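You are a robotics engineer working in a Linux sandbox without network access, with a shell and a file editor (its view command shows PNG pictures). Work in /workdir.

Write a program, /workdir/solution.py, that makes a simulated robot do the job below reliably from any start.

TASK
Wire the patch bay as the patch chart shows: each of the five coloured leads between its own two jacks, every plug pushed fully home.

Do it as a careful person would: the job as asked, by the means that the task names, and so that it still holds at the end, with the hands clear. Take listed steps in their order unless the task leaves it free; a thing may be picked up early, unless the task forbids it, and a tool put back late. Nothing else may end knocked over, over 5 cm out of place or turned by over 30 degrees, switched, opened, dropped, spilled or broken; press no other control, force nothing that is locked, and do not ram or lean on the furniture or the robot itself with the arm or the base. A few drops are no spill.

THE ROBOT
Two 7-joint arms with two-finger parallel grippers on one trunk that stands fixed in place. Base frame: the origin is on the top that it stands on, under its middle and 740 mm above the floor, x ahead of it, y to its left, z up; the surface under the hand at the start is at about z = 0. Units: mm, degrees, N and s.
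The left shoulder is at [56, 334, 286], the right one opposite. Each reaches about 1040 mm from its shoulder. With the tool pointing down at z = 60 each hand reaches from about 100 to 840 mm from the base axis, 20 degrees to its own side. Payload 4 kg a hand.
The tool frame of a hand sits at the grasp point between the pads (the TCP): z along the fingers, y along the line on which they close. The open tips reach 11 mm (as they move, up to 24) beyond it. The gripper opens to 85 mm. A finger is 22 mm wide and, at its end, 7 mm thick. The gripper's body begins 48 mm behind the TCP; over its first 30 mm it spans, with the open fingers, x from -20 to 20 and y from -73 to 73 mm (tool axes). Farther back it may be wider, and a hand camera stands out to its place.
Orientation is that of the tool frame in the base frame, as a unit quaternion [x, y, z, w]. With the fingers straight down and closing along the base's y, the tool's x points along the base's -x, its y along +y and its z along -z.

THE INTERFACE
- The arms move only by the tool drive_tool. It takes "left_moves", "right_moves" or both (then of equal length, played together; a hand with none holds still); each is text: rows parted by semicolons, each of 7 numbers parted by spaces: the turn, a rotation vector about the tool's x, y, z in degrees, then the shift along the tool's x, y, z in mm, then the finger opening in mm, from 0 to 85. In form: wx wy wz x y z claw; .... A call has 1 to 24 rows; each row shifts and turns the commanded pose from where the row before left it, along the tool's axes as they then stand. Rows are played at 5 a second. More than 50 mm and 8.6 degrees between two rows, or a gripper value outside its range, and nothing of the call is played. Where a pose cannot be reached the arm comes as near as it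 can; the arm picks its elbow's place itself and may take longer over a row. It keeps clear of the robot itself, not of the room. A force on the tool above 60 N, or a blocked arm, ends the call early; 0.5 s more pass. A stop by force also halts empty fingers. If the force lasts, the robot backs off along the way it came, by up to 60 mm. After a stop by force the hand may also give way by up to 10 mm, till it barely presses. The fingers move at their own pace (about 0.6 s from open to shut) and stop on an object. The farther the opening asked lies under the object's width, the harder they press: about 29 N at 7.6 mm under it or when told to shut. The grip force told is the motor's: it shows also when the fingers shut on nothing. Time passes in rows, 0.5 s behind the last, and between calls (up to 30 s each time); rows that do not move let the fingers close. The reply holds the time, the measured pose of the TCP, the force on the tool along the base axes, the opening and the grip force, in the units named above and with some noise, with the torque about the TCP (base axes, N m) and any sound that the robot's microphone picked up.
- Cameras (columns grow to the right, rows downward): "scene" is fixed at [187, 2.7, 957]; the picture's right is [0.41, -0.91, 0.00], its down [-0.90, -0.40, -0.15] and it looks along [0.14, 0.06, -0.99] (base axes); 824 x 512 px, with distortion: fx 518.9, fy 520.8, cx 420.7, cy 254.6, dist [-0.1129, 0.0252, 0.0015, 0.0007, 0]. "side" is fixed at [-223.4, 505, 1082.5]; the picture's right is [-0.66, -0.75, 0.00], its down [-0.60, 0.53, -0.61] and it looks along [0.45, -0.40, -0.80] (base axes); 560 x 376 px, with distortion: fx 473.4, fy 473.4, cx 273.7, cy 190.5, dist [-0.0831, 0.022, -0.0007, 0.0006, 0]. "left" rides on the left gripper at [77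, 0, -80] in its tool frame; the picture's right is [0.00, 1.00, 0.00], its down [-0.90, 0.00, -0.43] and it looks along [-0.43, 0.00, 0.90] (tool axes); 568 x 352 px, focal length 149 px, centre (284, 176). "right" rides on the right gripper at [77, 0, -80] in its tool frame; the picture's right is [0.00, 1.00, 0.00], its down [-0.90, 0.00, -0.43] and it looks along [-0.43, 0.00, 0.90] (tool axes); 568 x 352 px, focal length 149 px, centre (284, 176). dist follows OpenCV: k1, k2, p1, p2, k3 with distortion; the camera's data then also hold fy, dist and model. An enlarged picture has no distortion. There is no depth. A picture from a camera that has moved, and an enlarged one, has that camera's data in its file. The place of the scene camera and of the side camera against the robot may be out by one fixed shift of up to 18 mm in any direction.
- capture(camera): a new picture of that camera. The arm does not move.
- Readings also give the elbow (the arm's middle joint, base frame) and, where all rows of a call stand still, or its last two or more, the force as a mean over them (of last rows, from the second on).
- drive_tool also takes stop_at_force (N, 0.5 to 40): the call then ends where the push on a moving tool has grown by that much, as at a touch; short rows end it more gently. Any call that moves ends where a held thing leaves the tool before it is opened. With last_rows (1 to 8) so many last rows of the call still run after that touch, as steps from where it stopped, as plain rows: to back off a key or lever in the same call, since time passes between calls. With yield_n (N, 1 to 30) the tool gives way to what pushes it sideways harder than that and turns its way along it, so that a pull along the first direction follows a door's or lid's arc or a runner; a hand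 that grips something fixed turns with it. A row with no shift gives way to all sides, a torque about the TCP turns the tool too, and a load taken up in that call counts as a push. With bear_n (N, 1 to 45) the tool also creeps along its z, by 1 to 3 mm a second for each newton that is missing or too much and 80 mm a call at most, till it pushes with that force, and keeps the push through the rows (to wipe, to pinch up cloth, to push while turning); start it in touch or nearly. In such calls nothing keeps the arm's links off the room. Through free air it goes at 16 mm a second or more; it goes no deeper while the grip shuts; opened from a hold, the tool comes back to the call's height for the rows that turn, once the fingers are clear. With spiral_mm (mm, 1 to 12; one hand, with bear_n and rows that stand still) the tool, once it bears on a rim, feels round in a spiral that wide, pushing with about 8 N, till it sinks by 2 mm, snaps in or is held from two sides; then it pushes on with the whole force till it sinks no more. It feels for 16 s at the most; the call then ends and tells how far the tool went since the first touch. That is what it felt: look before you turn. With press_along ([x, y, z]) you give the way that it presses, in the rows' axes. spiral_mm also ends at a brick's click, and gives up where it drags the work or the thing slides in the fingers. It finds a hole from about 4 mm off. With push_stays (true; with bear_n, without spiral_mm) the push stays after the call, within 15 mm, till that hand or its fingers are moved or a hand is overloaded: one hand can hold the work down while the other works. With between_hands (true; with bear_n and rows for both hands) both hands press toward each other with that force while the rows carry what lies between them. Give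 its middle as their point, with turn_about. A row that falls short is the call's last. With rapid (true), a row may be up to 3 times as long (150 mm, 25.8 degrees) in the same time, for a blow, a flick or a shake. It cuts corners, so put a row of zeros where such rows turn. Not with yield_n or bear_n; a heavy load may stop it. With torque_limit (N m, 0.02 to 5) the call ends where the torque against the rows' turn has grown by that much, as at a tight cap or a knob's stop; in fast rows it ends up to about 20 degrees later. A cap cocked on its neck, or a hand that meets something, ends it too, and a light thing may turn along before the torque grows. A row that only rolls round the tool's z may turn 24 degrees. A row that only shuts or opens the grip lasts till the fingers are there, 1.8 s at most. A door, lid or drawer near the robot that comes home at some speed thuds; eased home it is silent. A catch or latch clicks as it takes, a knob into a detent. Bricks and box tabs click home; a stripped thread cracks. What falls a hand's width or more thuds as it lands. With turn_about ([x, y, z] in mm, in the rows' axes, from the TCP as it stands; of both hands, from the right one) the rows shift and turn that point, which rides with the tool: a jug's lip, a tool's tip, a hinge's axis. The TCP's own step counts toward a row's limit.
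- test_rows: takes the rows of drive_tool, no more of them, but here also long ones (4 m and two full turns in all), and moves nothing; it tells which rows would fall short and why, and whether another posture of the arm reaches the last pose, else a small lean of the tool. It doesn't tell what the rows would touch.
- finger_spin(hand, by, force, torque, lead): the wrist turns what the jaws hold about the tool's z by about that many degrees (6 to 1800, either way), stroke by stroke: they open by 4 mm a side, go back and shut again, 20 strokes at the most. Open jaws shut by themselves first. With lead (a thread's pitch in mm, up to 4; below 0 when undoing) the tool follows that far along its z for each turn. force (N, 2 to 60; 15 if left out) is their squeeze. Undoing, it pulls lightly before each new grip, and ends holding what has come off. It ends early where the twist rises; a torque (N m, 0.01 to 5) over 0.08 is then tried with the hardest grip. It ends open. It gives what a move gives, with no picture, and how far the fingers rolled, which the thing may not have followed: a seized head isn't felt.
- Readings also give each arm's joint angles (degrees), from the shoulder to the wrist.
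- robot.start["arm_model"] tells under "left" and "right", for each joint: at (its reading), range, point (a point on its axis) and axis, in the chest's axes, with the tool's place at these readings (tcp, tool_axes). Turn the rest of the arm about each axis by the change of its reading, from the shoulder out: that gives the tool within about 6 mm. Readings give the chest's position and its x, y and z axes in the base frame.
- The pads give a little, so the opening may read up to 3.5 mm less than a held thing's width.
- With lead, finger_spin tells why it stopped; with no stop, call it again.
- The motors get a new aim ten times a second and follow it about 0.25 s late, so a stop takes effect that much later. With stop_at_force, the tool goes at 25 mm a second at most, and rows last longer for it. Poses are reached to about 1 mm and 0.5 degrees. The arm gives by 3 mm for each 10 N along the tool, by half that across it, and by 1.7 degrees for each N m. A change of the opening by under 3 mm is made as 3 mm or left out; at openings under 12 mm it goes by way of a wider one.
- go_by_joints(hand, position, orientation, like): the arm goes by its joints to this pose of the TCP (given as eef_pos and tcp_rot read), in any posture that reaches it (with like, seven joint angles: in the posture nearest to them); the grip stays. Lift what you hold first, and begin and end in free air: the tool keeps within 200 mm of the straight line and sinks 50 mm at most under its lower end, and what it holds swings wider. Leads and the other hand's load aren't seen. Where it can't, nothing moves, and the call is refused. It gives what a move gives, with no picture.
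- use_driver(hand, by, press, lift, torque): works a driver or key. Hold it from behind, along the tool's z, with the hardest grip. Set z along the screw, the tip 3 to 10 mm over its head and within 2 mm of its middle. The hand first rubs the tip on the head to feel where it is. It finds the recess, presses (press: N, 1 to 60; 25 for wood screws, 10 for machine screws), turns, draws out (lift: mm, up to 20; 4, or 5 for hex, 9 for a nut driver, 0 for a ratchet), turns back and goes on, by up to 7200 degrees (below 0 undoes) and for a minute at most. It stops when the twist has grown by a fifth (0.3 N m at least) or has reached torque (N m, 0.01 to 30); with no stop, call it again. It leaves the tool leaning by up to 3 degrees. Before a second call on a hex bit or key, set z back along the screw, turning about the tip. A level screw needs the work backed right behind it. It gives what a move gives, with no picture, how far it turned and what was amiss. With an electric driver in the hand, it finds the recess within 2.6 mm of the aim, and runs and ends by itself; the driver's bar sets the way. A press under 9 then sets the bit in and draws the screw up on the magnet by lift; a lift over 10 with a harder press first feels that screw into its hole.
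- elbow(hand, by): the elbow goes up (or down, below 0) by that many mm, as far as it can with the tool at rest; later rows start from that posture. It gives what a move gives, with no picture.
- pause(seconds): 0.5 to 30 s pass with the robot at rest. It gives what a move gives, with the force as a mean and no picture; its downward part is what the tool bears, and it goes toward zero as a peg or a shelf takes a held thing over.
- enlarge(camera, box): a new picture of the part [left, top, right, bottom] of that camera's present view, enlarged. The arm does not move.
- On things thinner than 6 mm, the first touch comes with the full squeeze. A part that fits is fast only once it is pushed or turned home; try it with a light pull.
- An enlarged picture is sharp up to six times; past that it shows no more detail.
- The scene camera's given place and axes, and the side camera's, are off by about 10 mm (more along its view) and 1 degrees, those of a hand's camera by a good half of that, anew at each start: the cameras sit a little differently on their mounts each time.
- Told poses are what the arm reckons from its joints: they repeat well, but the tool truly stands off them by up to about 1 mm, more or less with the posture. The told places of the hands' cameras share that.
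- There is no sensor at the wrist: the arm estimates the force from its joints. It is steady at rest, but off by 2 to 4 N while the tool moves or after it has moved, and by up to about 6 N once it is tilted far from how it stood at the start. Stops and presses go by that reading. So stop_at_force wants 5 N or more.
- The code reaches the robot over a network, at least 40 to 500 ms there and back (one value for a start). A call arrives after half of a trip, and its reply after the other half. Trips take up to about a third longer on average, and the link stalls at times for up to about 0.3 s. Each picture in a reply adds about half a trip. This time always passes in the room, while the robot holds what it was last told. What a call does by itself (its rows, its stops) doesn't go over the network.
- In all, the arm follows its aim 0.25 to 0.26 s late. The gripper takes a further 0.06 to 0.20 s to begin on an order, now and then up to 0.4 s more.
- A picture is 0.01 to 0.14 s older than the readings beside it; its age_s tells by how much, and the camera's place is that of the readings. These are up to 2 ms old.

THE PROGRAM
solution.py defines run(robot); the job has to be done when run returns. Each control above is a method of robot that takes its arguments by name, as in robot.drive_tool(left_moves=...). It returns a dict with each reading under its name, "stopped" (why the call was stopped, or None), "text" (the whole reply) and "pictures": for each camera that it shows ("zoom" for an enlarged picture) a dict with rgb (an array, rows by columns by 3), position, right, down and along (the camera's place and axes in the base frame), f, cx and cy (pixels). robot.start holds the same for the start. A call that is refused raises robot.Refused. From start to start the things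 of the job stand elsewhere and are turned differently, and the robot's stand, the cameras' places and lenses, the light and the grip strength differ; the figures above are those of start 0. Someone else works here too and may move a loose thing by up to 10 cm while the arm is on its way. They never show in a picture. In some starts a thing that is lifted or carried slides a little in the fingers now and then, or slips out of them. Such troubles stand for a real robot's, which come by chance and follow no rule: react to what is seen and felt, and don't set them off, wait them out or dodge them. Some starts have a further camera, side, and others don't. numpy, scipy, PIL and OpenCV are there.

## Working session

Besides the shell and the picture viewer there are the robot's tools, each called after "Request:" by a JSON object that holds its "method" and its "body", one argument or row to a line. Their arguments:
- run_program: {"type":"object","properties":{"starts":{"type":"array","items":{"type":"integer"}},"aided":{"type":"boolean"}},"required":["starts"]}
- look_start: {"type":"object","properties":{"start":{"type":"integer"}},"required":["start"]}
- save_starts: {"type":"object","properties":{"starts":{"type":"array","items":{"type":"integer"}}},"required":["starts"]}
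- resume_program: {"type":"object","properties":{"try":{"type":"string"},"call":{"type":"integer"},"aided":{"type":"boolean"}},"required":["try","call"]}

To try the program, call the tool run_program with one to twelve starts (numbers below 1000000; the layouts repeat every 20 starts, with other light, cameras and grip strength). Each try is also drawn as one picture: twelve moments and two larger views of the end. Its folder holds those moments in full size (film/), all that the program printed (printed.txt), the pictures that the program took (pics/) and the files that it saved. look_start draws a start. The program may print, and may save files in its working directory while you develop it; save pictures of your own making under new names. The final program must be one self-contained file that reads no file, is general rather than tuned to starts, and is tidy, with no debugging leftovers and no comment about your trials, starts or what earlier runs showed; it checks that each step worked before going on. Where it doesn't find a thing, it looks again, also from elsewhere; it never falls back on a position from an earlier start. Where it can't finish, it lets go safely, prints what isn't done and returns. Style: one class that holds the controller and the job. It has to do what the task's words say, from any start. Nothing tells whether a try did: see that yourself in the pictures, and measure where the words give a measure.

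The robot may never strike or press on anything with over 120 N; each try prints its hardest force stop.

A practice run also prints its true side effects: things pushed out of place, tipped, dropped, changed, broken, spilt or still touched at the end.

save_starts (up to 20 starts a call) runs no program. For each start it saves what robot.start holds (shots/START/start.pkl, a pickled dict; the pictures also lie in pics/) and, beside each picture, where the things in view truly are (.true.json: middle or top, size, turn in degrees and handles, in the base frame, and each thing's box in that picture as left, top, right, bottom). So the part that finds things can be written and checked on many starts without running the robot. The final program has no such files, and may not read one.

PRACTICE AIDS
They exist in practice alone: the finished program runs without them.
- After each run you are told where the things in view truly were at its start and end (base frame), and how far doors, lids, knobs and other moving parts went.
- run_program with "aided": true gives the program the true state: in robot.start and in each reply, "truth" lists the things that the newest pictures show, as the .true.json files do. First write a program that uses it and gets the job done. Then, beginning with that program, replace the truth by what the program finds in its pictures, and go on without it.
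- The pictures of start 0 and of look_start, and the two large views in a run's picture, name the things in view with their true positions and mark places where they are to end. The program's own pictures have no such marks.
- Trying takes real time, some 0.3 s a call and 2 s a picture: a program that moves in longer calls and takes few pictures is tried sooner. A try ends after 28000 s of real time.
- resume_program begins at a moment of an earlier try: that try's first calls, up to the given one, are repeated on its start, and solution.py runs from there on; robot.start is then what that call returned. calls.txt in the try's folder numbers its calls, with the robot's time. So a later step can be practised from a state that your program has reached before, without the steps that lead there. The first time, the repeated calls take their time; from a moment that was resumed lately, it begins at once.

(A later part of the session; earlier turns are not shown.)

```bash
cd /workdir; cat src/f_plan.py
```

```text
    # ------------------------------------------------------------ grasps

    @staticmethod
    def grasp_stance(plug, hold, roll=0.0):
        """The stances that take plugs in a hold, rolled about the plug's axis from right above it."""
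        way, held = pin_way(plug), hold_way(hold)
        across, roll = np.cross(UP, level(plug[..., 3])), np.radians(roll)[..., None]
        down = np.cos(roll) * np.cross(across, way) + np.sin(roll) * across
        held_down = unit(np.array([-held[2], 0, held[0]]))
        axes = (np.stack([np.broadcast_to(way, down.shape), down, np.cross(way, down)], -1)
                @ np.array([held, held_down, np.cross(held, held_down)]))
        return stance_of(plug[..., :3] - axes @ held_point(hold), axes)

    def grasps(self, hand, plug, angle, margin=2.0):
        """The grasps of a plug at an angle that have room, each as deep as the things round it allow."""
        tips = np.array([[x, y, PAD_END] for x in (-PAD_HALF, PAD_HALF) for y in (-GAP / 2 - 7, GAP / 2 + 7)])
        others = [other for plugs in self.loose.values() for other in plugs if np.linalg.norm(other[:3] - plug[:3]) > 10]
        rolls, found = np.arange(-180.0, 180.0, 6.0), {}
        for depth in np.arange(3.0, 8.1, 0.5):
            hold = hold_for(angle, depth)
            stances = self.grasp_stance(plug, hold, rolls)
            axes = axes_of(stances)
            corners = stances[:, None, :3] + tips @ axes.transpose(0, 2, 1)
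            fits = np.flatnonzero(np.all(corners[..., 2] > self.floor_under(corners) + 0.7, 1)
                                  & (axes[:, 2, 2] < -0.3) & (np.abs(stances[:, 4]) < 45))
            rooms = self.hand_clearance(hand, stances[fits, :3], axes[fits])
            balls = stances[fits, None, :3] + HAND_BALLS[:, :3] @ axes[fits].transpose(0, 2, 1)
            crowds = np.full(len(fits), 20.0)
            for other in others:
                apart = to_segment(balls, *plug_points(other, (BOOT_END, PIN_TIP - 5))) - HAND_BALLS[:, 3]
                crowds = np.minimum(crowds, apart.min(1) - BARREL_RADIUS)
            costs = (1.5 * ramp(rooms, 8, 0) + 2 * ramp(crowds, 3, -5) + max(6 - depth, 0) / 2 - depth / 50
                     + np.abs(stances[fits, 4]) / 30 + self.loop_cost(stances[fits]) + 2.5 * self.setback_cost(stances[fits]))
            for k, room, crowd, cost in zip(fits, rooms, crowds, costs):
                if room > margin and crowd > -4 and (k not in found or cost < found[k]["cost"]):
                    found[k] = {"stance": stances[k], "hold": hold, "roll": rolls[k], "cost": cost}
        return sorted(found.values(), key=lambda grasp: grasp["cost"])

    def keep_reachable(self, hand, choices):
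        return list(compress(choices, self.reachable(hand, [choice["stance"] for choice in choices])))

    def best_grasps(self, hand, plug, angle, count):
        """A few reachable grasps that differ plainly in their roll, each with the route down to it."""
        kept = []
        for grasp in self.keep_reachable(hand, self.grasps(hand, plug, angle)):
            if len(kept) < count and all(abs(wrap(grasp["roll"] - other["roll"])) > 20 for other in kept):
                route = self.approach(hand, grasp["stance"])
                kept += [dict(grasp, route=route)] if route else []
        return kept

    def approach(self, hand, stance):
        """The stances from the two for a last look at a plug down to its grasp; None if there is no room."""
        for rise in (0.0, 30.0, 60.0):
            looks = side_steps(shifted(drawn_back(stance, 95 + rise), rise * UP), 50.0)
            route = [*looks, backed(stance, 40 + rise), stance]
            if self.route_clearance(hand, looks) > 8 and self.route_clearance(hand, route) >= 0:
                return route
        return None

    def picks(self, hand, plugs):
        """Options that take one of these plugs from where it rests."""
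        return [{"hand": hand, "plug": plug, "grasp": grasp, "cost": cost + grasp["cost"],
                 "route": [*grasp["route"], shifted(grasp["stance"], 120 * UP)]}
                for plug, (angle, cost) in product(plugs, GRASP_ANGLES) for grasp in self.best_grasps(hand, plug, angle, 4)]

    @staticmethod
    def catch_route(plug, heading):
        """The stances from afar, by the two for a look at a hanging plug, to its grasp from one side."""
        x, y, z = pin_way(plug) @ turned(heading)
        slant, lean = np.degrees(np.arctan2([x, y], -z))
        stance = stance_with(held_point(CATCH_HOLD), plug[:3], heading, slant - CATCH_HOLD[3], lean)
        return [drawn_back(stance, 190), *side_steps(drawn_back(stance, 100), 80.0), drawn_back(stance, 50), stance]

    # ------------------------------------------------------------ ways for a held plug

    def insertions(self, hand, jack, hold, margin=0.0):
        """The ways to stand a held plug in a jack that leave the hand room: its stance at home, and a cost."""
        tip, home = held_point(hold, PIN_TIP), self.on_bay(JACKS[jack]) - UP * PIN_LENGTH
        stances = np.array([stance_with(tip, home, heading, -hold[3], hold[4])
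                            for heading in self.bay[2] + np.arange(0, 360, 15)])
        rooms = self.hand_clearance(hand, stances[:, :3], axes_of(stances))
        costs = 2 * ramp(rooms, 7, 0) + self.loop_cost(stances) + self.setback_cost(stances)
        costs += 4 * any(to_segment(self.on_bay(JACKS[jack]), *plug_points(other, (BOOT_END, PIN_TIP))) < 18
                         for plugs in self.loose.values() for other in plugs)
        return [{"stance": stance, "cost": cost} for stance, cost, room in zip(stances, costs, rooms) if room >= margin]

    def homes(self, hand, colour, hold, margin=0.0):
        """The insertions of a held plug, in each open jack of its lead, that the arm can reach."""
        return self.keep_reachable(hand, [dict(way, jack=jack) for jack in self.open_jacks(colour)
                                          for way in self.insertions(hand, jack, hold, margin)])

    @staticmethod
    def over(home):
        """The stance in which a plug is held right over the jack that it is home in at this one."""
        return shifted(home, UP * (PIN_LENGTH + HOVER))

    @staticmethod
    def windings(stance, heading):
        """A stance once for each sensible way of turning to it from a heading."""
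        turns = [turn for turn in wrap(stance[3] - heading) + np.array([-360, 0, 360]) if abs(turn) < 240]
        return [np.r_[stance[:3], heading + turn, stance[4:]] for turn in turns]

    @staticmethod
    def hanger(spot, heading, slant, hold):
        """The stance in which a held plug's twin hangs at a spot."""
        return np.r_[spot + turned(heading) @ (HANG + HANG_PER_TILT * (slant + hold[3])), heading, 0.0, slant]

    def onward(self, stance, home):
        """The stances that take a held plug from one to over its jack, keeping its height, and then home."""
        return [raised(self.over(home), stance[2]), home]

    def pairings(self, first, homes):
        """Ways for one hand to seat its plug while the other, leaning away on its own side, waits with the twin.

        Each has for both hands a jack, a stance to begin from and a home.
        """
        second, side, found = other_than(first), 1 if first == "right" else -1, []
        for way, heading in product(homes[first], side * np.arange(15.0, 181.0, 27.5)):
            home, apart = way["stance"], level(heading) - level(way["stance"][3])
            rest = [(then["cost"] + abs(wrap(then["stance"][3] - heading)) / 90, then)
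                    for then in homes[second] if then["jack"] != way["jack"]]
            if rest and np.linalg.norm(apart) > 1.5 and side * apart[1] > 0.5:
                cost, then = min(rest, key=lambda pair: pair[0])
                spot = self.on_bay(JACKS[way["jack"]]) * [1, 1, 0] + WAIT_AWAY * level(heading)
                last = np.r_[then["stance"][:3], heading + wrap(then["stance"][3] - heading), then["stance"][4:]]
                found += [{"first": first, "jacks": {first: way["jack"], second: then["jack"]},
                           "begins": {first: raised(self.over(home), height + 20),
                                      second: stance_with(held_point(CATCH_HOLD), spot + height * UP, heading, -45.0)},
                           "homes": {first: home, second: last}, "cost": way["cost"] + cost + (2 - side * apart[1]) / 2}
                          for height in (165.0, 205.0, 245.0)]
        return found

    def showings(self, hand, colour, hold):
        """Options that hold a lead up so that the other hand can catch its free plug and each can go to its jack."""
        other, options = other_than(hand), []
        own = self.homes(hand, colour, hold) if firm(hold) else []
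        homes = {hand: own or self.homes(hand, colour, CATCH_HOLD), other: self.homes(other, colour, CATCH_HOLD, 2.0)}
        for pair in self.pairings(hand, homes) + (self.pairings(other, homes) if own else []):
            begin, stance = pair["begins"][hand], pair["begins"][other]
            spot = stance[:3] + axes_of(stance) @ held_point(CATCH_HOLD)
            tips = [each[:3] - 65 * UP for each in (begin, stance)]
            cost = (pair["cost"] + (pair["first"] == other) + 2 * self.setback_cost(stance[None])[0]
                    + sum(ramp(to_segment(tips[1], *loop), 70, 20) + ramp(to_segment(tips[0], *loop), 70, 20) / 2
                          for loop in self.loops()))
            options += [dict(pair, hand=hand, spot=spot, stance=stance, cost=cost + extra,
                             route=[self.hanger(spot, begin[3], slant, hold), begin, *self.onward(begin, pair["homes"][hand])])
                        for slant, extra in ((-45.0, 0.0), (-10.0, 0.3))]
        for who, stance_in in ((hand, lambda option: option["route"][0]), (hand, lambda option: option["route"][1]),
                               (other, lambda option: option["stance"])):
            options = list(compress(options, self.reachable(who, list(map(stance_in, options)))))
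        return options

    def catches(self, hand, colour, showing):
        """Options that take the plug which the other hand lets hang, and can go on to its jack."""
        plug, planned, options = np.r_[showing["spot"], 0.0, -90.0], showing["stance"][3], []
        homes = [way for way in self.homes(hand, colour, CATCH_HOLD, 2.0) if way["jack"] == showing["jacks"][hand]]
        for turn in (0, -20, 20, -40, 40):
            route = self.catch_route(plug, planned + turn)
            cost = abs(turn) / 20 + self.setback_cost(route[-1][None])[0]
            options += [{"hand": hand, "route": route, "later": self.onward(route[-1], home),
                         "cost": cost + way["cost"] + abs(home[3] - route[-1][3]) / 60}
                        for way in homes for home in self.windings(way["stance"], planned)]
        return options
```

```bash
cd /workdir; cat src/g_job.py src/z_dev.py
```

```text
    # ------------------------------------------------------------ handling

    def holds_plug(self, hand):
        return 9.0 < self.readings[hand + "_opening"] < 17.0

    def sight(self, plan, colour):
        """Looks at a plan's plug from close by; its pose, or None if it isn't there."""
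        hand, where = plan["hand"], plan["plug"][:3]
        pictures = self.begin(plan) and self.take_pair(hand, plan["route"][:2], where, 65.0)
        if not pictures:
            return None
        self.look_for_bay(hand)
        near = [each for each, plugs in self.loose.items() if any(np.linalg.norm(plug[:3] - where) < 70 for plug in plugs)]
        self.note_plugs(pictures, near)
        plug = min(self.loose[colour], key=lambda plug: np.linalg.norm(plug[:3] - where), default=None)
        return plug if plug is not None and np.linalg.norm(plug[:3] - where) < 30 else None

    def take(self, plan, plug):
        """Grasps a plug from where the hand has looked at it, much as planned; the hold, or None with the hand empty."""
        hand, route = plan["hand"], plan["route"]
        options = []
        for grasp in self.grasps(hand, plug, plan["grasp"]["hold"][3], margin=0.0):
            change = wrap(grasp["stance"][3:] - route[3][3:])
            if np.linalg.norm(change) < 25:
                stance = np.r_[grasp["stance"][:3], route[3][3:] + change]
                options.append({"route": [backed(stance, far) for far in (np.linalg.norm(route[2] - route[3]), 18, 0)],
                                "hold": grasp["hold"], "cost": grasp["cost"] + np.linalg.norm(change) / 40})
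        grasp = self.playable(hand, options)
        if not grasp:
            return None
        if self.move(hand, grasp["route"][:2], step=30.0):
            self.move(hand, grasp["route"][2:], step=5.0, stop_at_force=10)
            if np.linalg.norm(self.tool(hand)[0] - grasp["route"][2][:3]) < 5.5:
                self.set_fingers(hand, 0.0)
                if self.holds_plug(hand):
                    return grasp["hold"]
        self.let_go(hand)
        return None

    def catch(self, hand, colour, showing, options):
        """Grasps the plug that hangs from the other hand; whether it holds it."""
        self.active = hand
        plan = self.choose(options)
        self.set_fingers(hand, WIDE_GAP)
        if plan and self.begin(plan):
            route, where, reach = plan["route"], showing["spot"], 80.0
            for _ in range(4):
                self.ask("pause", seconds=6)
                pictures = self.take_pair(hand, route[1:3], where + [[0, 0, 30], [0, 0, -50]], reach)
                plug = self.find_hanging(pictures, colour, where, reach) if pictures else None
                if plug is None:
                    break
                off, where, reach = np.linalg.norm(plug[:3] - where), plug[:3], 30.0
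                route = self.catch_route(plug, route[0][3])
                if off < 25 and self.play(hand, [route[3:5]], [0], step=12.0):
                    self.set_fingers(hand, 0.0)
                    if self.holds_plug(hand):
                        return True
                    self.set_fingers(hand, WIDE_GAP)
                    self.move(hand, [route[3]], step=12.0)
            self.play(hand, [route[:1]], [0])
        return False

    def let_go(self, hand):
        """Opens the fingers and draws the hand back along them, out of any cord, and up."""
        self.set_fingers(hand, GAP)
        here = self.stance(hand)
        backs = [shifted(drawn_back(here, far), 12 * UP) for far in (150, 110, 70, 35, 0)]
        if not self.play(hand, [[back, raised(back, SAFE_Z)] for back in backs], range(0, 10, 2), step=25.0):
            self.move(hand, [raised(self.stance(hand), SAFE_Z)], step=25.0)

    def lift(self, hand):
        """Slowly draws a lead up by its held plug, as nearly straight and as high as the arm can."""
        here = self.stance(hand)
        inward = unit((self.models[hand]["points"][1] - here[:3]) * [1, 1, 0])
        routes, costs = [], []
        for height, far, slant in product((480.0, 420.0, 360.0, 280.0), (0, 70, 140), (here[5], 0.0, -45.0)):
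            top = raised(shifted(here, far * inward), height)
            routes.append([shifted(here, 100 * UP), np.r_[top[:4], 0.0, slant]])
            costs.append((480 - height) / 50 + far / 100 + abs(slant - here[5]) / 200)
        self.play(hand, routes, costs, stop_at_force=18)

    def lay_down(self, hand):
        """Lowers a held lead to the desk, where plugs have lain before, and lets go of it."""
        here = self.stance(hand)
        ends = [np.r_[spot, 35.0, here[3] + turn, 0, 0] for spot in self.desk[:20] for turn in (0, -60, 60)]
        others = [plug[:3] for plugs in self.loose.values() for plug in plugs]
        costs = [np.linalg.norm(end - here) / 200 + 3 * ramp(self.room_distance(end[:3]), 90, 30)
                 + 3 * any(np.linalg.norm(end[:3] - other) < 90 for other in others) for end in ends]
        self.play(hand, [[raised(here, 420), raised(end, 420), end] for end in ends], costs, step=25.0)
        self.let_go(hand)

    def stand_over(self, hand, jack, hold):
        """The route that stands a held plug over a jack and takes it home; None if there is no room."""
        here = self.stance(hand)
        way = self.playable(hand, [
            {"route": [raised(self.over(home), here[2]), self.over(home), home],
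             "cost": way["cost"] + abs(home[3] - here[3]) / 25}
            for way in self.insertions(hand, jack, hold) for home in self.windings(way["stance"], here[3])])
        return way and way["route"]

    def line_up(self, hand, jack, grasped):
        """Stands the held plug over a jack, as both measure; the stance in which it will be home, or None."""
        route = self.stand_over(hand, jack, grasped) if firm(grasped) else None
        for _ in range(4):
            if not (route and self.move(hand, route[:2], step=30.0) and self.holds_plug(hand)):
                break
            hold = self.measure_hold(hand, grasped)
            if hold is None and self.move(hand, [shifted(self.stance(hand), 30 * UP)]):
                hold = self.measure_hold(hand, grasped)
            if hold is None or not firm(hold):
                break
            picture = self.photograph(hand, self.on_bay(JACKS[jack]), 85.0)
            if not (self.track_bay(picture, least=0.2) or self.look_for_bay(hand)):
                break
            route = self.stand_over(hand, jack, hold)
            miss = route and route[1] - self.stance(hand)
            if route and np.linalg.norm(miss[:2]) < 25 and np.linalg.norm(miss[3:]) < 9:
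                return shifted(route[2], self.jack_places(picture)[jack] - self.on_bay(JACKS[jack]))
        return None

    def enter(self, hand, home, offsets):
        """Feels for the jack's mouth at these offsets; the stance for home once the pin is in, or None."""
        for offset in offsets:
            aim = shifted(home, turned(home[3]) @ np.r_[offset, 0])
            if not self.move(hand, [shifted(aim, UP * (PIN_LENGTH + 5))], step=25.0) or not self.holds_plug(hand):
                return None
            self.move(hand, [shifted(aim, UP * (PIN_LENGTH - 12))], step=2.5, stop_at_force=10)
            if self.stance(hand)[2] - aim[2] < PIN_LENGTH - 7:
                return aim
            self.move(hand, [shifted(self.stance(hand, home[3]), 8 * UP)])
        return None

    def push_home(self, hand, home):
        """Pushes the pin down its jack and eases off; whether the plug was heard to snap home."""
        self.heard.discard("snap")
        goal = shifted(home, -4 * UP)
        for _ in range(3):
            self.move(hand, [goal], step=3.0, stop_at_force=40)
            push = self.readings[hand + "_contact_force"][2]
            if "snap" in self.heard or self.readings["stopped"] or push > 32:
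                break
            goal = shifted(self.stance(hand), -3 * UP)
        self.last_push = (self.stance(hand)[2] - home[2], push, bool(self.readings["stopped"]))
        self.move(hand, [shifted(self.stance(hand), UP * 0.18 * max(push, 0))])
        return "snap" in self.heard

    def plug_in(self, hand, colour, jack, hold):
        """Puts a held plug into a jack; whether it went home."""
        for count, offsets in enumerate(SEARCHES):
            home = self.line_up(hand, jack, hold)
            if home is None:
                break
            aim = self.enter(hand, home, offsets)
            if aim is not None and self.push_home(hand, aim):
                self.seated[jack] = colour
                return True
            self.setbacks += [home] * (count > 0)
            self.move(hand, [raised(self.stance(hand), self.over(home)[2])], step=15.0)
        return False

    def hand_over(self, hand, hold):
        """Raises a hand until the lead can hang from it once the other hand lets go."""
        self.active = hand
        plug, heading = self.tool(other_than(hand))[0], self.stance(hand)[3]
        tops = [self.hanger(plug - slack * UP, heading, slant, hold) for slack in (50, 100, 150) for slant in (-45.0, -10.0)]
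        self.play(hand, [[top] for top in tops], range(0, 12, 2), step=30.0)

    def hold_both(self, colour, hold):
        """Has the free hand catch the twin of the active hand's plug; the pairing that they stand ready for, or None."""
        hand, other = self.active, other_than(self.active)
        for _ in range(6):
            self.take_turn(hand)
            showing = self.holds_plug(hand) and self.choose(self.showings(hand, colour, hold))
            if not showing:
                break
            options = self.catches(other, colour, showing)
            if self.choose(options) and self.begin(showing) and self.holds_plug(hand) and self.catch(other, colour, showing, options):
                self.active = hand
                if self.play(hand, [showing["route"][1:2]], [0], step=30.0):
                    return showing
                self.active = other
                self.let_go(other)
            self.setbacks.append(showing["stance"])
        self.take_turn(hand)
        return None

    def seat_first(self, colour, hold):
        """Seats one plug of the lead that the active hand holds up, catching anew a plug that won't go in.

        The hand that holds the lead afterwards is the active one; gives its hold.
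        """
        for _ in range(4):
            holds = {self.active: hold, other_than(self.active): CATCH_HOLD}
            pair = self.hold_both(colour, hold)
            if not pair:
                break
            first = self.active = pair["first"]
            second, hold = other_than(first), holds[first]
            done = self.plug_in(first, colour, pair["jacks"][first], hold)
            if done or self.holds_plug(second):
                hold = holds[second]
                if not done:
                    self.hand_over(second, hold)
                self.active = first
                self.let_go(first)
                self.take_turn(second)
            if done:
                break
        return hold

    def best_pick(self, plugs):
        """The cheapest plan of either hand to take one of these plugs, with that hand ready; or None."""
        hand, other = self.active, other_than(self.active)
        plan = self.choose(self.picks(hand, plugs))
        if not plan or plan["cost"] > 2.5:
            options = self.picks(other, plugs)
            better = self.choose(options)
            if better and (not plan or better["cost"] < plan["cost"] - 1):
                self.take_turn(other)
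                plan = self.choose(options)
        if plan and self.openings[self.active] != GAP:
            self.set_fingers(self.active, GAP)
        return plan

    def take_loose(self, colour, variety):
        """Finds a lead on the desk and grasps one of its plugs; the hold, or None."""
        self.search_desk([colour], 12, 1, variety)
        if len(self.loose[colour]) == 1:
            self.survey(self.loose[colour][0], variety)
        plan = self.best_pick(self.loose[colour])
        if not plan:
            self.loose[colour] = []
            return None
        plug = self.sight(plan, colour)
        hold = None if plug is None else self.take(plan, plug)
        if hold is None:
            self.setbacks.append(plan["route"][3])
            self.survey(plan["plug"], variety)
        return hold

    def take_seated(self, jack):
        """Pulls a plug out of its jack; the hold, or None."""
        colour = self.seated.pop(jack)
        plan = self.best_pick([self.seated_plug(jack)])
        if plan and self.begin(plan):
            self.look_for_bay(self.active)
            hold = self.take(plan, self.seated_plug(jack))
            if hold is not None:
                self.move(self.active, [shifted(self.stance(self.active), (PIN_LENGTH + 15) * UP)], step=8.0)
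                if self.holds_plug(self.active):
                    self.heard.discard("pop")
                    self.proud.pop(jack, None)
                    return hold
                self.let_go(self.active)
            self.setbacks.append(plan["route"][3])
        self.seated[jack] = colour
        self.inspect()
        return None

    def wire(self, colour, variety):
        """One try at getting a lead into its jacks; a lead that is partly in is pulled and plugged anew."""
        taken = sorted(set(self.wiring[colour]) & set(self.seated), key=lambda jack: jack not in self.proud)
        hold = self.take_seated(taken[0]) if taken else self.take_loose(colour, variety)
        if hold is None:
            return
        self.loose[colour] = []
        if len(taken) < 2:
            self.lift(self.active)
            hold = self.seat_first(colour, hold)
        hand, jacks = self.active, self.open_jacks(colour)
        if len(jacks) == 2 and self.holds_plug(hand):
            self.lay_down(hand)
            return
        if len(jacks) == 1 and self.holds_plug(hand) and not self.plug_in(hand, colour, jacks[0], hold):
            self.play(hand, [[shifted(self.stance(hand), -drop * UP)] for drop in (70, 45, 20)], range(3), stop_at_force=7)
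        self.let_go(hand)
        if self.is_wired(colour):
            self.setbacks = []

    def is_wired(self, colour):
        return all(jack in self.seated and jack not in self.proud for jack in self.wiring[colour])

    # ------------------------------------------------------------ the job

    def find_things(self):
        """Finds the bay and the chart from afar, with the hands drawn aside if need be; whether they show."""
        pictures = self.robot.start["pictures"]
        for _ in range(4):
            found = [self.find_bay(picture, (380, 0), (280, 620)) for picture in pictures.values()]
            best, share, _ = max(found, key=lambda each: each[1])
            if share > 0.7:
                self.bay = np.median([bay for bay, share, _ in found if share > 0.7 and np.abs(bay - best).max() < 60], 0)
                self.chart, _ = self.find_chart(list(pictures.values()))
                return True
            for hand, side in zip(HANDS, (1, -1)):
                self.move(hand, [shifted(self.stance(hand), [-30.0, 60.0 * side, 40.0])])
            pictures = {name: self.ask("capture", camera=name)["pictures"][name] for name in pictures}
        return False

    def read_wiring(self):
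        """Reads the chart from close by, from another side if it doesn't read plainly."""
        hand = self.active
        for turn in (0, 30, -30, 15, -15):
            middle = self.on_chart(self.chart[None], np.zeros((1, 2)))[0, 0]
            options = self.views_of(hand, middle, 300.0, (25.0, 45.0))
            for option in options:
                option["cost"] = abs(wrap(option["route"][0][3] - self.chart[2] - 90 - turn)) / 20
            plan = self.choose([option for option in options if option["cost"] < 3])
            if plan and self.begin(plan):
                picture = self.photograph(hand, middle, 190.0)
                chart, plainness = self.find_chart([picture])
                if plainness > 0.75:
                    self.chart = chart
                    self.wiring = self.read_chart(picture)
                    if self.wiring:
                        return True
        return False

    def get_bearings(self):
        """Finds the bay, sets the hands' cameras right and reads the chart; whether the work can begin."""
        if not self.find_things():
            return False
        for hand in 2 * HANDS:
            if hand not in self.mounts:
                self.take_turn(hand)
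                self.calibrate(hand)
        for hand in reversed(self.mounts) if len(self.mounts) == 2 else ():
            self.take_turn(hand)
            if self.read_wiring():
                return True
        return False

    def inspect(self):
        """Looks at the bay from several sides and notes the plugs that have left their jacks or stand proud."""
        hand, seen_from, views = self.active, [], []
        self.take_turn(hand)
        for _ in range(7):
            if len(views) < 4 and self.fresh_view(hand, self.views_of(hand, self.on_bay(20 * UP), 330.0, (35.0,)), seen_from):
                self.tag = "inspect"
                picture = self.photograph(hand, self.on_bay(JACKS + 20 * UP), 30.0)
                if self.track_bay(picture, least=0.2) or self.look_for_bay(hand):
                    views.append((picture, self.jack_places(picture)))
        allowed = 2.5 if "pop" in self.heard else 4.0
        self.heard.discard("pop")
        for jack in list(self.seated) if views else ():
            rise, plainness = self.rise_of(views, jack)
            self.proud.pop(jack, None)
            if plainness < 0.22:
                del self.seated[jack]
            elif rise > allowed:
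                self.proud[jack] = rise

    def run(self):
        if not self.get_bearings():
            print("Not done: the bay or the chart could not be made out.")
            return
        self.search_desk(self.wiring, 4, 2)
        order = sorted(self.wiring, key=lambda colour: np.abs(JACKS[self.wiring[colour], 0]).sum())
        for lap in range(4):
            for colour, count in product(order, range(3)):
                if not self.is_wired(colour):
                    self.wire(colour, variety=2.0 * (lap + count > 1))
                    if "pop" in self.heard:
                        self.inspect()
            self.inspect()
            if all(map(self.is_wired, order)):
                break
        self.park(self.active)
        for colour in order:
            if not self.is_wired(colour):
                print(f"Not done: the {colour} lead is not home in both of its jacks.")


import pickle, time, functools, traceback
np.set_printoptions(precision=1, suppress=True, linewidth=200)
MAX_PLACES = 10


class Proxy:
    def __init__(self, robot):
        self._r = robot; self.start = robot.start; self.Refused = robot.Refused; self.n = 0; self.zooms = 0; self.truth = None; self.t = 0
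    def __getattr__(self, name):
        def call(**kw):
            self.n += 1
            r = getattr(self._r, name)(**kw)
            self.t = r.get("t", self.t); self.truth = r.get("truth", self.truth)
            if name == "enlarge": self.zooms += 1
            if r.get("stopped") and "stop_at_force" not in kw: print("    !! call", self.n, r["stopped"])
            if "heard" in r["text"] and "snap" not in r["text"]: print("    !! call", self.n, r["text"][r["text"].index("heard"):][:60])
            return r
        return call


class Dev(PatchBayJob):
    pics = []
    places = 0
    STATE = "openings parked active casts print_map mounts bay chart wiring seated loose desk setbacks proud".split()
    def say(self, *a): print(f"[{self.robot.n} t{self.robot.t:.0f} r{time.time()-self.t0:.0f}]", *a, flush=True)
    def true_plugs(self, colour):
        return [t for t in self.robot.truth or [] if t["name"] == colour + " plug"]
    def photograph(self, hand, points, radius):
        p = super().photograph(hand, points, radius)
        self.pics.append(dict(p, rgb=None, zoom=self.robot.zooms, call=self.robot.n, hand=hand, tool=self.tool(hand), truth=self.robot.truth, bay=self.bay.copy(), tag=getattr(self, "tag", None)))
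        self.tag = None
        return p
    def calibrate(self, hand):
        ok = super().calibrate(hand); self.say("calib", hand, ok, "res", np.round(np.max(getattr(self, "last_quality", 0)), 2), np.round(self.mounts.get(hand, 0), 2).tolist(), self.bay); return ok
    def survey(self, target, *a, **k):
        ok = super().survey(target, *a, **k)
        self.say("survey", self.active, self.in_bay(target[:3])[:2].round(), "" if ok else "SURVEY FAILED", " ".join(k[0] + str(np.r_[self.in_bay(p[:3]) + UP * BAY_TOP, wrap(p[3] - self.bay[2]), p[4]].round().astype(int).tolist()).replace(" ", "") for k, v in self.loose.items() for p in v)); return ok
    def wire(self, colour, variety=0.0):
        self.states[self.robot.n] = pickle.dumps({k: getattr(self, k) for k in self.STATE})
        self.places += 1
        if self.places > MAX_PLACES: raise RuntimeError("dev cap")
        self.colour = colour; self.say("WIRE", colour); super().wire(colour, variety)
    def best_pick(self, plugs):
        plan = super().best_pick(plugs)
        if plan: self.say(" pick", plan["hand"], "cost %.1f" % plan["cost"], "angle", plan["grasp"]["hold"][3], "roll", plan["grasp"]["roll"], "head %.0f" % wrap(plan["route"][3][3] - self.bay[2]), "swing" * (plan["swing"] is not None))
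        else: self.say(" NO PICK", plugs)
        return plan
    def begin(self, plan):
        r = super().begin(plan)
        if "spot" in plan: self.say(" show", plan["hand"], "first", plan["first"], plan["jacks"], "cost %.1f" % plan["cost"], "heads %.0f/%.0f" % (wrap(plan["route"][0][3] - self.bay[2]), wrap(plan["stance"][3] - self.bay[2])), "z %.0f slant %.0f" % (plan["spot"][2], plan["route"][0][5]), "swing" * (plan["swing"] is not None), "" if r else "FAILED")
        elif not r: self.say("  BEGIN FAILED", plan["hand"], plan["swing"] is not None, self.stance(plan["hand"]), plan["route"][0], self.readings["stopped"])
        return r
    def park(self, hand):
        super().park(hand)
        if hand not in self.parked: self.say("  PARK FAILED", hand, self.stance(hand), self.readings[hand + "_joint angles"])
    def lift(self, hand):
        super().lift(hand)
        if self.readings["stopped"] or self.tool(hand)[0][2] < 400 or not self.holds_plug(hand): self.say("  LIFT", self.stance(hand), self.readings["stopped"], self.readings[hand + "_contact_force"], self.readings[hand + "_opening"])
    def find_hanging(self, pictures, colour, near, reach):
        r = super().find_hanging(pictures, colour, near, reach); p, fit, edges, every = self.last_hang; tr = ""
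        for q in self.pics[-2:]: q["tag"] = ("hang", colour, near, reach)
        for t in self.true_plugs(colour):
            d = plug_points(p, (10,))[0] - t["centre"]
            if t["centre"][2] < 400: tr = ("true tilt", t.get("tilt"), "err", d @ turned(self.stance(self.active)[3]))
        self.say("  hang", "NONE" * (r is None), "off", (p[:3] - near) @ turned(self.stance(self.active)[3]), "tilt %.0f fit %.2f edges %.2f" % (p[4] + 90, fit, edges), np.round(every, 2).tolist(), *tr); return r
    def catch(self, hand, *a):
        r = super().catch(hand, *a)
        if not r: self.say("  CATCH FAILED", self.trail[-5:])
        return r
    def hand_over(self, hand, low): self.say("  HAND OVER"); super().hand_over(hand, low)
    def take_seated(self, jack): self.say("  PULL", jack); return super().take_seated(jack)
    def sight(self, plan, colour):
        r = super().sight(plan, colour)
        if r is None: self.say("  NOT SIGHTED", self.loose[colour], self.readings["stopped"])
        return r
    def take(self, plan, plug):
        g = super().take(plan, plug)
        if g is None: self.say("  TAKE FAILED", self.trail[-5:], plug)
        return g
    def drive(self, hand, rows, **guard):
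        r = super().drive(hand, rows, **guard); self.trail = getattr(self, "trail", [])[-8:] + [(self.robot.n, round(self.readings[hand + "_opening"]), round(self.readings[hand + "_eef_pos"][2]), "stop" * (not r))]; return r
    def rise_of(self, views, jack):
        r = super().rise_of(views, jack); self.rises.append("%d:%.0f/%.2f" % (jack, *r)); return r
    def inspect(self):
        self.rises = []; old = set(self.seated); super().inspect(); self.say("inspect", " ".join(self.rises), "STRUCK" * bool(old - set(self.seated)), old - set(self.seated) or "", self.proud or "")
    def measure_hold(self, hand, hold):
        self.tag = ("hold", self.colour, hold); r = super().measure_hold(hand, hold); h = self.last_hold[0]
        place, axes = self.tool(hand); tr = ""
        for t in self.true_plugs(self.colour):
            c = (np.array(t["centre"]) - place) @ axes
            if np.linalg.norm(c) < 60: tr = ("true", t.get("tilt"), "dcentre", held_point(h, 10) - c)
        self.hold_text = (h - hold, "%.2f" % self.last_hold[2], "tilt %.1f" % np.degrees(np.arccos(-(axes @ hold_way(h))[2])), *tr)
        if r is None or self.last_hold[2] < 1.15 or abs(h[3] - hold[3]) > 10: self.say("  HOLD", "NONE" * (r is None), *self.hold_text)
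        return r
    def line_up(self, hand, jack, hold):
        r = super().line_up(hand, jack, hold); self.line_text = (jack, self.bay, np.round(self.last_quality, 2).tolist(), *getattr(self, "hold_text", ()))
        if r is None: self.say("  LINE UP FAILED", *self.line_text, self.readings[hand + "_opening"])
        return r
    def enter(self, hand, home, offsets):
        r = super().enter(hand, home, offsets)
        if r is None or np.abs(r - home).max() > 0: self.say("  ENTER", "MISSED" if r is None else ((r - home)[:3] @ turned(home[3]))[:2], *self.line_text)
        return r
    def push_home(self, hand, home):
        r = super().push_home(hand, home); self.say("  push" if r else "  PUSH FAILED", np.array(self.last_push), *getattr(self, "line_text", ())[:1], *getattr(self, "hold_text", ())); return r
    def lay_down(self, hand): super().lay_down(hand); self.say("  LAID DOWN", self.in_bay(self.tool(hand)[0]))
    def look_for_bay(self, hand):
        old = self.bay.copy(); r = super().look_for_bay(hand)
        if np.abs(self.bay - old).max() > 4: self.say("  BAY", r, self.bay - old, "%.2f" % self.last_quality)
        return r


def resumed(robot, name, call):
    J = Dev.__new__(Dev); P = Proxy(robot); now = robot.start
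    P.start = pickle.load(open(f"/workdir/runs/{name}/log.pkl", "rb")).get("start") or pickle.load(open(f"/workdir/shots/{name.split('start')[1]}/start.pkl", "rb"))
    J.__init__(P); J.readings = now; P.n = call; J.t0 = time.time(); J.pics = []; J.states = {}
    states = pickle.load(open(f"/workdir/runs/{name}/log.pkl", "rb"))["states"]
    for k, v in pickle.loads(states[max(c for c in states if c <= call)]).items(): setattr(J, k, v)
    return J


def finish(J, todo):
    try:
        todo()
    except Exception:
        print(traceback.format_exc()[-900:] if "dev cap" not in traceback.format_exc() else "DEV CAP")
    pickle.dump({"pics": J.pics, "states": J.states, "start": J.robot.start}, open("log.pkl", "wb"))
    J.say("END seated", len(J.seated), "places", J.places)


def run(robot):
    J = Dev(Proxy(robot)); J.t0 = time.time(); J.pics = []; J.states = {}
    finish(J, J.run)
```

```bash
cd /workdir; cat src/d_see.py
```

```text
    # ------------------------------------------------------------ pictures

    def corrected(self, picture, mount):
        """The picture with its camera's place and axes set right by a mount's shift and turn."""
        axes = np.column_stack([picture["right"], picture["down"], picture["along"]])
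        right, down, along = (axes @ Rotation.from_rotvec(mount[3:], degrees=True).as_matrix()).T
        return dict(picture, position=picture["position"] + axes @ mount[:3], right=right, down=down, along=along)

    def told_camera(self, hand):
        """The hand's camera as it stands now, from its place on the tool at the start."""
        start = self.robot.start
        first = start["pictures"][hand]
        place, axes = self.tool(hand)
        turn = axes @ Rotation.from_quat(start[hand + "_tcp_rot"]).as_matrix().T
        return dict(first, position=place + turn @ (first["position"] - start[hand + "_eef_pos"]),
                    **{axis: turn @ first[axis] for axis in ("right", "down", "along")})

    def photograph(self, hand, points, radius):
        """An enlarged picture of these points and of what lies within the radius round them."""
        mount = self.mounts.get(hand, np.zeros(6))
        camera = self.corrected(self.told_camera(hand), mount)
        around = np.reshape(points, (-1, 1, 3)) + radius * np.array(
            [camera["right"], -camera["right"], camera["down"], -camera["down"]])
        pixels = project(camera, around.reshape(-1, 3))
        size = np.array(camera["rgb"].shape[1::-1], float)
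        low, high = np.clip(pixels.min(0), 0, size), np.clip(pixels.max(0), 0, size)
        half = size / 2 * np.clip(((high - low) / size).max(), 1 / 6, 1)
        middle = np.clip((low + high) / 2, half, size - half)
        box = [int(x) for x in np.rint(np.r_[middle - half, middle + half])]
        told = self.ask("enlarge", camera=hand, box=box)["pictures"]["zoom"]
        return dict(self.corrected(told, mount), cast=self.casts.get(hand))

    def views_of(self, hand, target, distance, slants=(0.0, 20.0, 35.0), sweep=0.0):
        """Options that hold the hand's camera this far from a target and then sweep it sideways."""
        options = []
        for heading in self.stance(hand)[3] + np.arange(-180.0, 180.0, 22.5):
            for slant in slants:
                stance = stance_with(CAMERA_AT + [0, 0, distance], target, heading, slant)
                route = side_steps(stance, sweep)
                if self.route_clearance(hand, route) > 10:
                    options.append({"hand": hand, "route": route, "cost": slant / 30 + self.loop_cost(stance[None])[0]})
        return options

    def fresh_view(self, hand, options, seen_from):
        """Goes to the view that differs most from the last few, and adds it to them; False if there is none."""
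        for option in options if seen_from else ():
            apart = Rotation.from_matrix(axes_of(option["route"][0])) * Rotation.concatenate(seen_from[-4:]).inv()
            option["cost"] = -np.minimum(np.degrees(apart.magnitude()), 100).min() / 15
        plan = self.choose(options)
        if plan:
            self.begin(plan)
            seen_from.append(Rotation.from_matrix(self.tool(hand)[1]))
        return bool(plan)

    def search(self, score, start, spread, rounds=12, count=200):
        """Climbs a score by random trials in a narrowing cloud; the best trial and its score."""
        best, cloud = np.array(start, float), np.diag(np.square(spread, dtype=float))
        for _ in range(rounds):
            trials = self.random.multivariate_normal(best, cloud, count)
            trials[0] = best
            scores = score(trials)
            order = np.argsort(-scores)
            steps = trials[order[:count // 8]] - best
            best, cloud = trials[order[0]], 0.25 * cloud + 0.6 * steps.T @ steps / len(steps)
        return best, scores[order[0]]

    # ------------------------------------------------------------ the bay

    @staticmethod
    def ring_map(grey, step):
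        """How much each pixel of a top view looks like the middle of a jack, from -1 to 1."""
        reach = int(11 / step)
        radius = np.hypot(*np.mgrid[-reach:reach + 1, -reach:reach + 1]) * step
        ring = (ramp(radius, 2.7, 4.3) * ramp(radius, 8.8, 7.2)).astype(np.float32)
        seen = cv2.erode((grey > 0).astype(np.float32), np.ones(radius.shape))
        return np.pad(cv2.matchTemplate(grey, ring, cv2.TM_CCOEFF_NORMED), reach) * seen

    def find_bay(self, picture, middle, half):
        """The bay's x, y and heading from its grid of jacks, the share of them that show, and the grid's scale."""
        step = 1.5
        points = grid(np.add(half, 114), step) + np.r_[middle, BAY_TOP]
        rings = ramp(self.ring_map(sample(picture, log_grey(picture), points), step), 0.35, 0.75)
        rings = cv2.GaussianBlur(cv2.dilate(rings, np.ones((3, 3))), (0, 0), 0.7)
        edge, (rows, cols) = int(114 / step), rings.shape
        best = (None, -1.0, 1.0)
        for heading in np.arange(-200.0, -20.0, 1.5):
            for scale in (0.92, 0.96, 1.0, 1.04, 1.08):
                offsets = np.rint(scale * JACKS @ turned(heading).T / step).astype(int)
                total = sum(rings[edge + j:rows - edge + j, edge + i:cols - edge + i] for i, j, _ in offsets)
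                _, share, _, (col, row) = cv2.minMaxLoc(total / len(JACKS))
                if share > best[1]:
                    best = (np.r_[points[row + edge, col + edge, :2], heading], share, scale)
        return best

    def ring_sightings(self, picture, bay, scale):
        """The jacks that show plainly in a picture, and their pixels."""
        step, axes = 0.33, turned(bay[2])
        marks, pixels = [], []
        for jack in JACKS:
            middle = np.r_[bay[:2], BAY_TOP] + scale * axes @ jack
            grey = sample(picture, log_grey(picture), middle + scale * grid((19, 19), step) @ axes.T)
            quality, offset = self.peak(self.ring_map(grey, step))
            if quality > 0.7 and grey.min() > 0:
                marks.append(jack)
                pixels.append(project(picture, middle + scale * axes @ np.r_[offset * step, 0]))
        return np.reshape(marks, (-1, 3)), np.reshape(pixels, (-1, 2))

    @staticmethod
    def peak(match):
        """The height of a map's peak and its place from the map's middle, to a part of a pixel."""
        _, height, _, (col, row) = cv2.minMaxLoc(match)
        if not (0 < row < match.shape[0] - 1 and 0 < col < match.shape[1] - 1):
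            return 0.0, np.zeros(2)
        lines = np.array([match[row, col - 1:col + 2], match[row - 1:row + 2, col]])
        fine = (lines[:, 2] - lines[:, 0]) / np.maximum(4 * lines[:, 1] - 2 * lines[:, 0] - 2 * lines[:, 2], 1e-9)
        return height, [col, row] + fine - (np.array(match.shape[::-1]) - 1) / 2

    @staticmethod
    def top_points(pose, marks):
        """Marks of the bay's top in the base frame, for a pose of x, y, heading, rise and two tilts."""
        tilt = Rotation.from_rotvec([pose[4], pose[5], 0], degrees=True).as_matrix()
        return np.r_[pose[:2], BAY_TOP + pose[3]] + marks @ (turned(pose[2]) @ tilt).T

    def calibrate(self, hand):
        """Looks at the jacks from several sides and works out how the hand's camera sits on its mount."""
        sightings, seen_from = [], []
        for count in range(12):
            distance, slants = (230.0, (-40.0, -30.0)) if count % 2 else (290.0, (0.0, 20.0, 35.0))
            if not self.fresh_view(hand, self.views_of(hand, self.on_bay(np.zeros(3)), distance, slants), seen_from):
                continue
            for radius in (60.0, 170.0):
                picture = self.photograph(hand, self.on_bay(JACKS), radius)
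                bay, share, scale = self.find_bay(picture, self.bay[:2], (130, 130))
                if share > 0.6:
                    self.bay = bay
                    marks, pixels = self.ring_sightings(picture, bay, scale)
                    sightings += [(picture, marks, pixels)] * (len(marks) >= 6)
                    break
            if len(sightings) >= 6 and self.fit_mount(hand, sightings[-6:]):
                return True
        return False

    def fit_mount(self, hand, sightings):
        """Fits the camera's mount and the bay's pose to sightings of the jacks; False if they disagree."""
        def misses(x):
            return [(project(self.corrected(picture, x[:6]), self.top_points(x[6:], marks)) - pixels).ravel()
                    for picture, marks, pixels in sightings]

        def misfit(x):
            return np.r_[np.concatenate(misses(x)), x[:3] / 20, x[3:6] / 3, x[9] / 1.5, x[10:] / 0.5]

        x = least_squares(misfit, np.r_[np.zeros(6), self.bay, np.zeros(3)], loss="soft_l1").x
        sightings = [(picture, *self.ring_sightings(self.corrected(picture, x[:6]), x[6:9], 1.0))
                     for picture, _, _ in sightings]
        x = least_squares(misfit, x, loss="soft_l1", f_scale=0.5).x
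        self.last_quality = [np.abs(miss).mean() if len(miss) else 9 for miss in misses(x)]
        if any(len(miss) < 8 or np.abs(miss).mean() > 0.8 for miss in misses(x)):
            return False
        self.mounts[hand], self.bay = x[:6], x[6:9]
        pictures = [self.corrected(picture, x[:6]) for picture, _, _ in sightings]
        self.learn_top(hand, pictures, self.top_points(x[6:], grid(BAY_HALF - [14, 3], MAP_STEP)))
        return True

    def learn_top(self, hand, pictures, points):
        """Notes the camera's cast on the bay's grey top and, the first time, the print on that top."""
        colours = np.vstack([sample(picture, picture["rgb"], points[::8, ::8]).reshape(-1, 3) for picture in pictures])
        self.casts[hand] = np.median(log_hue(colours[colours.max(1) > 0])[:2], 1)
        if self.print_map is None:
            details = [fine_detail(sample(picture, log_grey(picture), points), 4 / MAP_STEP) for picture in pictures]
            self.print_map = np.mean(details, 0).astype(np.float32)

    def match_top(self, picture, bay, reach, shrink, window=np.s_[:, :]):
        """How well the print on the bay's top fits a picture near a pose, and the shift that fits best."""
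        step = MAP_STEP * shrink
        known = cv2.GaussianBlur(self.print_map, (0, 0), shrink / 2)[window][::shrink, ::shrink]
        corner = grid(BAY_HALF - [14, 3], MAP_STEP)[window][0, 0]
        border = int(reach / step)
        rows, cols = np.mgrid[-border:known.shape[0] + border, -border:known.shape[1] + border] * step
        points = self.top_points(np.r_[bay, 0, 0, 0], corner + np.stack([cols, rows, 0 * rows], -1))
        grey = cv2.GaussianBlur(log_grey(picture), (0, 0), shrink / 3)
        seen = fine_detail(sample(picture, grey, points), 4 / step)
        energy = cv2.matchTemplate(seen * seen, np.ones_like(known), cv2.TM_CCORR)
        own = np.sum(known * known)
        quality, offset = self.peak(cv2.matchTemplate(seen, known, cv2.TM_CCORR) / np.sqrt(own * np.maximum(energy, own)))
        return quality, (turned(bay[2]) @ np.r_[offset * step, 0])

    def track_bay(self, picture, reach=12, turns=np.arange(-2.0, 2.1, 1.0), least=0.25):
        """Brings the bay's pose up to date from a picture; False if it doesn't show there."""
        poses = self.bay + np.outer(turns, UP)
        qualities, shifts = zip(*(self.match_top(picture, pose, reach, 3) for pose in poses))
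        best = int(np.argmax(qualities))
        self.last_quality = qualities[best]
        if qualities[best] < least or best in (0, len(poses) - 1):
            return False
        low, high, next_high = qualities[best - 1:best + 2]
        turn = (turns[1] - turns[0]) * (next_high - low) / (4 * high - 2 * low - 2 * next_high)
        self.bay = poses[best] + shifts[best] + turn * UP
        return True

    def look_for_bay(self, hand):
        """Checks on the bay from where the hand is, far round its last pose if need be; whether it shows."""
        camera = self.told_camera(hand)
        sights = unit(self.on_bay(JACKS) - camera["position"])
        if np.mean((sights[:, 2] < -0.5) & (sights @ camera["along"] > 0.6)) < 0.5:
            return False
        picture = self.photograph(hand, self.on_bay(JACKS), 130.0)
        return self.track_bay(picture) or self.track_bay(picture, 140, np.arange(-90.0, 90.1, 1.5), 0.28)

    def jack_places(self, picture):
        """Where the jacks are, in height too, from how the pieces of the bay's print lie in a picture."""
        spots, size = grid(BAY_HALF - [14, 3], MAP_STEP), int(32 / MAP_STEP)
        marks, pixels = [], []
        for row in range(0, len(spots) - size + 1, size // 2):
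            for col in range(0, spots.shape[1] - size + 1, size // 2):
                window = np.s_[row:row + size, col:col + size]
                ink = np.square(self.print_map[window])
                quality, shift = self.match_top(picture, self.bay, 4, 1, window) if ink.mean() > 0.08 else (0.0, None)
                if quality > 0.6:
                    marks.append(np.average(spots[window].reshape(-1, 3), 0, ink.ravel()))
                    pixels.append(project(picture, self.on_bay(marks[-1]) + shift))
        marks, pixels = np.reshape(marks, (-1, 3)), np.reshape(pixels, (-1, 2))

        def misfit(pose):
            return np.r_[(project(picture, self.top_points(pose, marks)) - pixels).ravel(),
                         (pose[:3] - self.bay) / [4, 4, 2], pose[3] / 1.5, pose[4:] / 0.3]

        pose = least_squares(misfit, np.r_[self.bay, 0, 0, 0], loss="soft_l1", f_scale=0.5).x
        self.last_quality = (len(marks), pose[3], np.median(np.abs(misfit(pose))))
        return self.top_points(pose, JACKS)

    # ------------------------------------------------------------ the chart

    @staticmethod
    def on_chart(charts, spots):
        """Spots of the chart's face, counted from the middle of its diagram, for a batch of chart poses."""
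        up_face = spots[:, 1] + CHART_PANEL_AT
        local = np.column_stack([spots[:, 0], up_face * np.sin(CHART_LEAN), up_face * np.cos(CHART_LEAN)])
        return (charts * [1, 1, 0])[:, None] + local @ turned(charts[:, 2]).transpose(0, 2, 1)

    def find_chart(self, pictures):
        """The chart's x, y and heading, from its dark diagram on the pale card, and how plainly it shows."""
        along = np.linspace(-0.9, 0.9, 8)
        rim = np.vstack([[(t, s) for t in along for s in (-1, 1)], [(s, t) for t in along[1:-1] for s in (-1, 1)]])
        normals = np.where(np.abs(rim) == 1, rim, 0)
        dark = [rim * CHART_PANEL_HALF - normals * inset for inset in (3, 8)]
        pale = [rim * CHART_PANEL_HALF + normals * [wide, high] for wide, high in ((4, 3), (30, 5), (65, 4))]
        greys = [cv2.GaussianBlur(log_grey(picture), (0, 0), 1.0) for picture in pictures]

        def score(charts):
            total = 0.0
            for picture, grey in zip(pictures, greys):
                inside = sample(picture, grey, self.on_chart(charts, np.vstack(dark))).reshape(len(charts), 2, -1)
                outside = sample(picture, grey, self.on_chart(charts, np.vstack(pale))).reshape(len(charts), 3, -1)
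                contrast = ramp(outside[:, :, None] - inside[:, None], 0.1, 0.8) * (inside[:, None] > 0)
                total = total + contrast.mean((1, 2, 3))
            return total / len(pictures)

        aside, behind, turn = np.meshgrid(np.arange(-260, 261, 20), np.arange(90, 350, 6), np.arange(-21, 22, 6))
        places = self.on_bay(np.stack([aside, behind, 0 * turn], -1).reshape(-1, 3))
        charts = np.column_stack([places[:, :2], self.bay[2] + turn.ravel()])
        starts = charts[np.argsort(-score(charts))[:4]]
        return max((self.search(score, start, [8, 8, 3]) for start in starts), key=lambda found: found[1])

    def read_chart(self, picture):
        """Each colour's two jacks, from the dots of the diagram; None if they don't read plainly."""
        spots = (CHART_DOTS[:, None] + grid((3, 3), 1.5)[..., :2].reshape(-1, 2)).reshape(-1, 2)
        colours = sample(picture, picture["rgb"], self.on_chart(self.chart[None], spots)).reshape(len(JACKS), -1, 3)
        red, blue, light = log_hue(np.median(colours, 1), picture["cast"])
        names = list(HUES)
        hues = np.array([HUES[name] for name in names for _ in range(2)])
        cost = np.hypot(red[:, None] - hues[:, 0], blue[:, None] - hues[:, 1])
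        whites = [name == "white" for name in names for _ in range(2)]
        cost[:, whites] += (light.max() - light)[:, None]
        dots, slots = linear_sum_assignment(cost)
        if cost[dots, slots].max() > 0.55:
            return None
        return {name: sorted(dots[slots // 2 == k].tolist()) for k, name in enumerate(names)}
```

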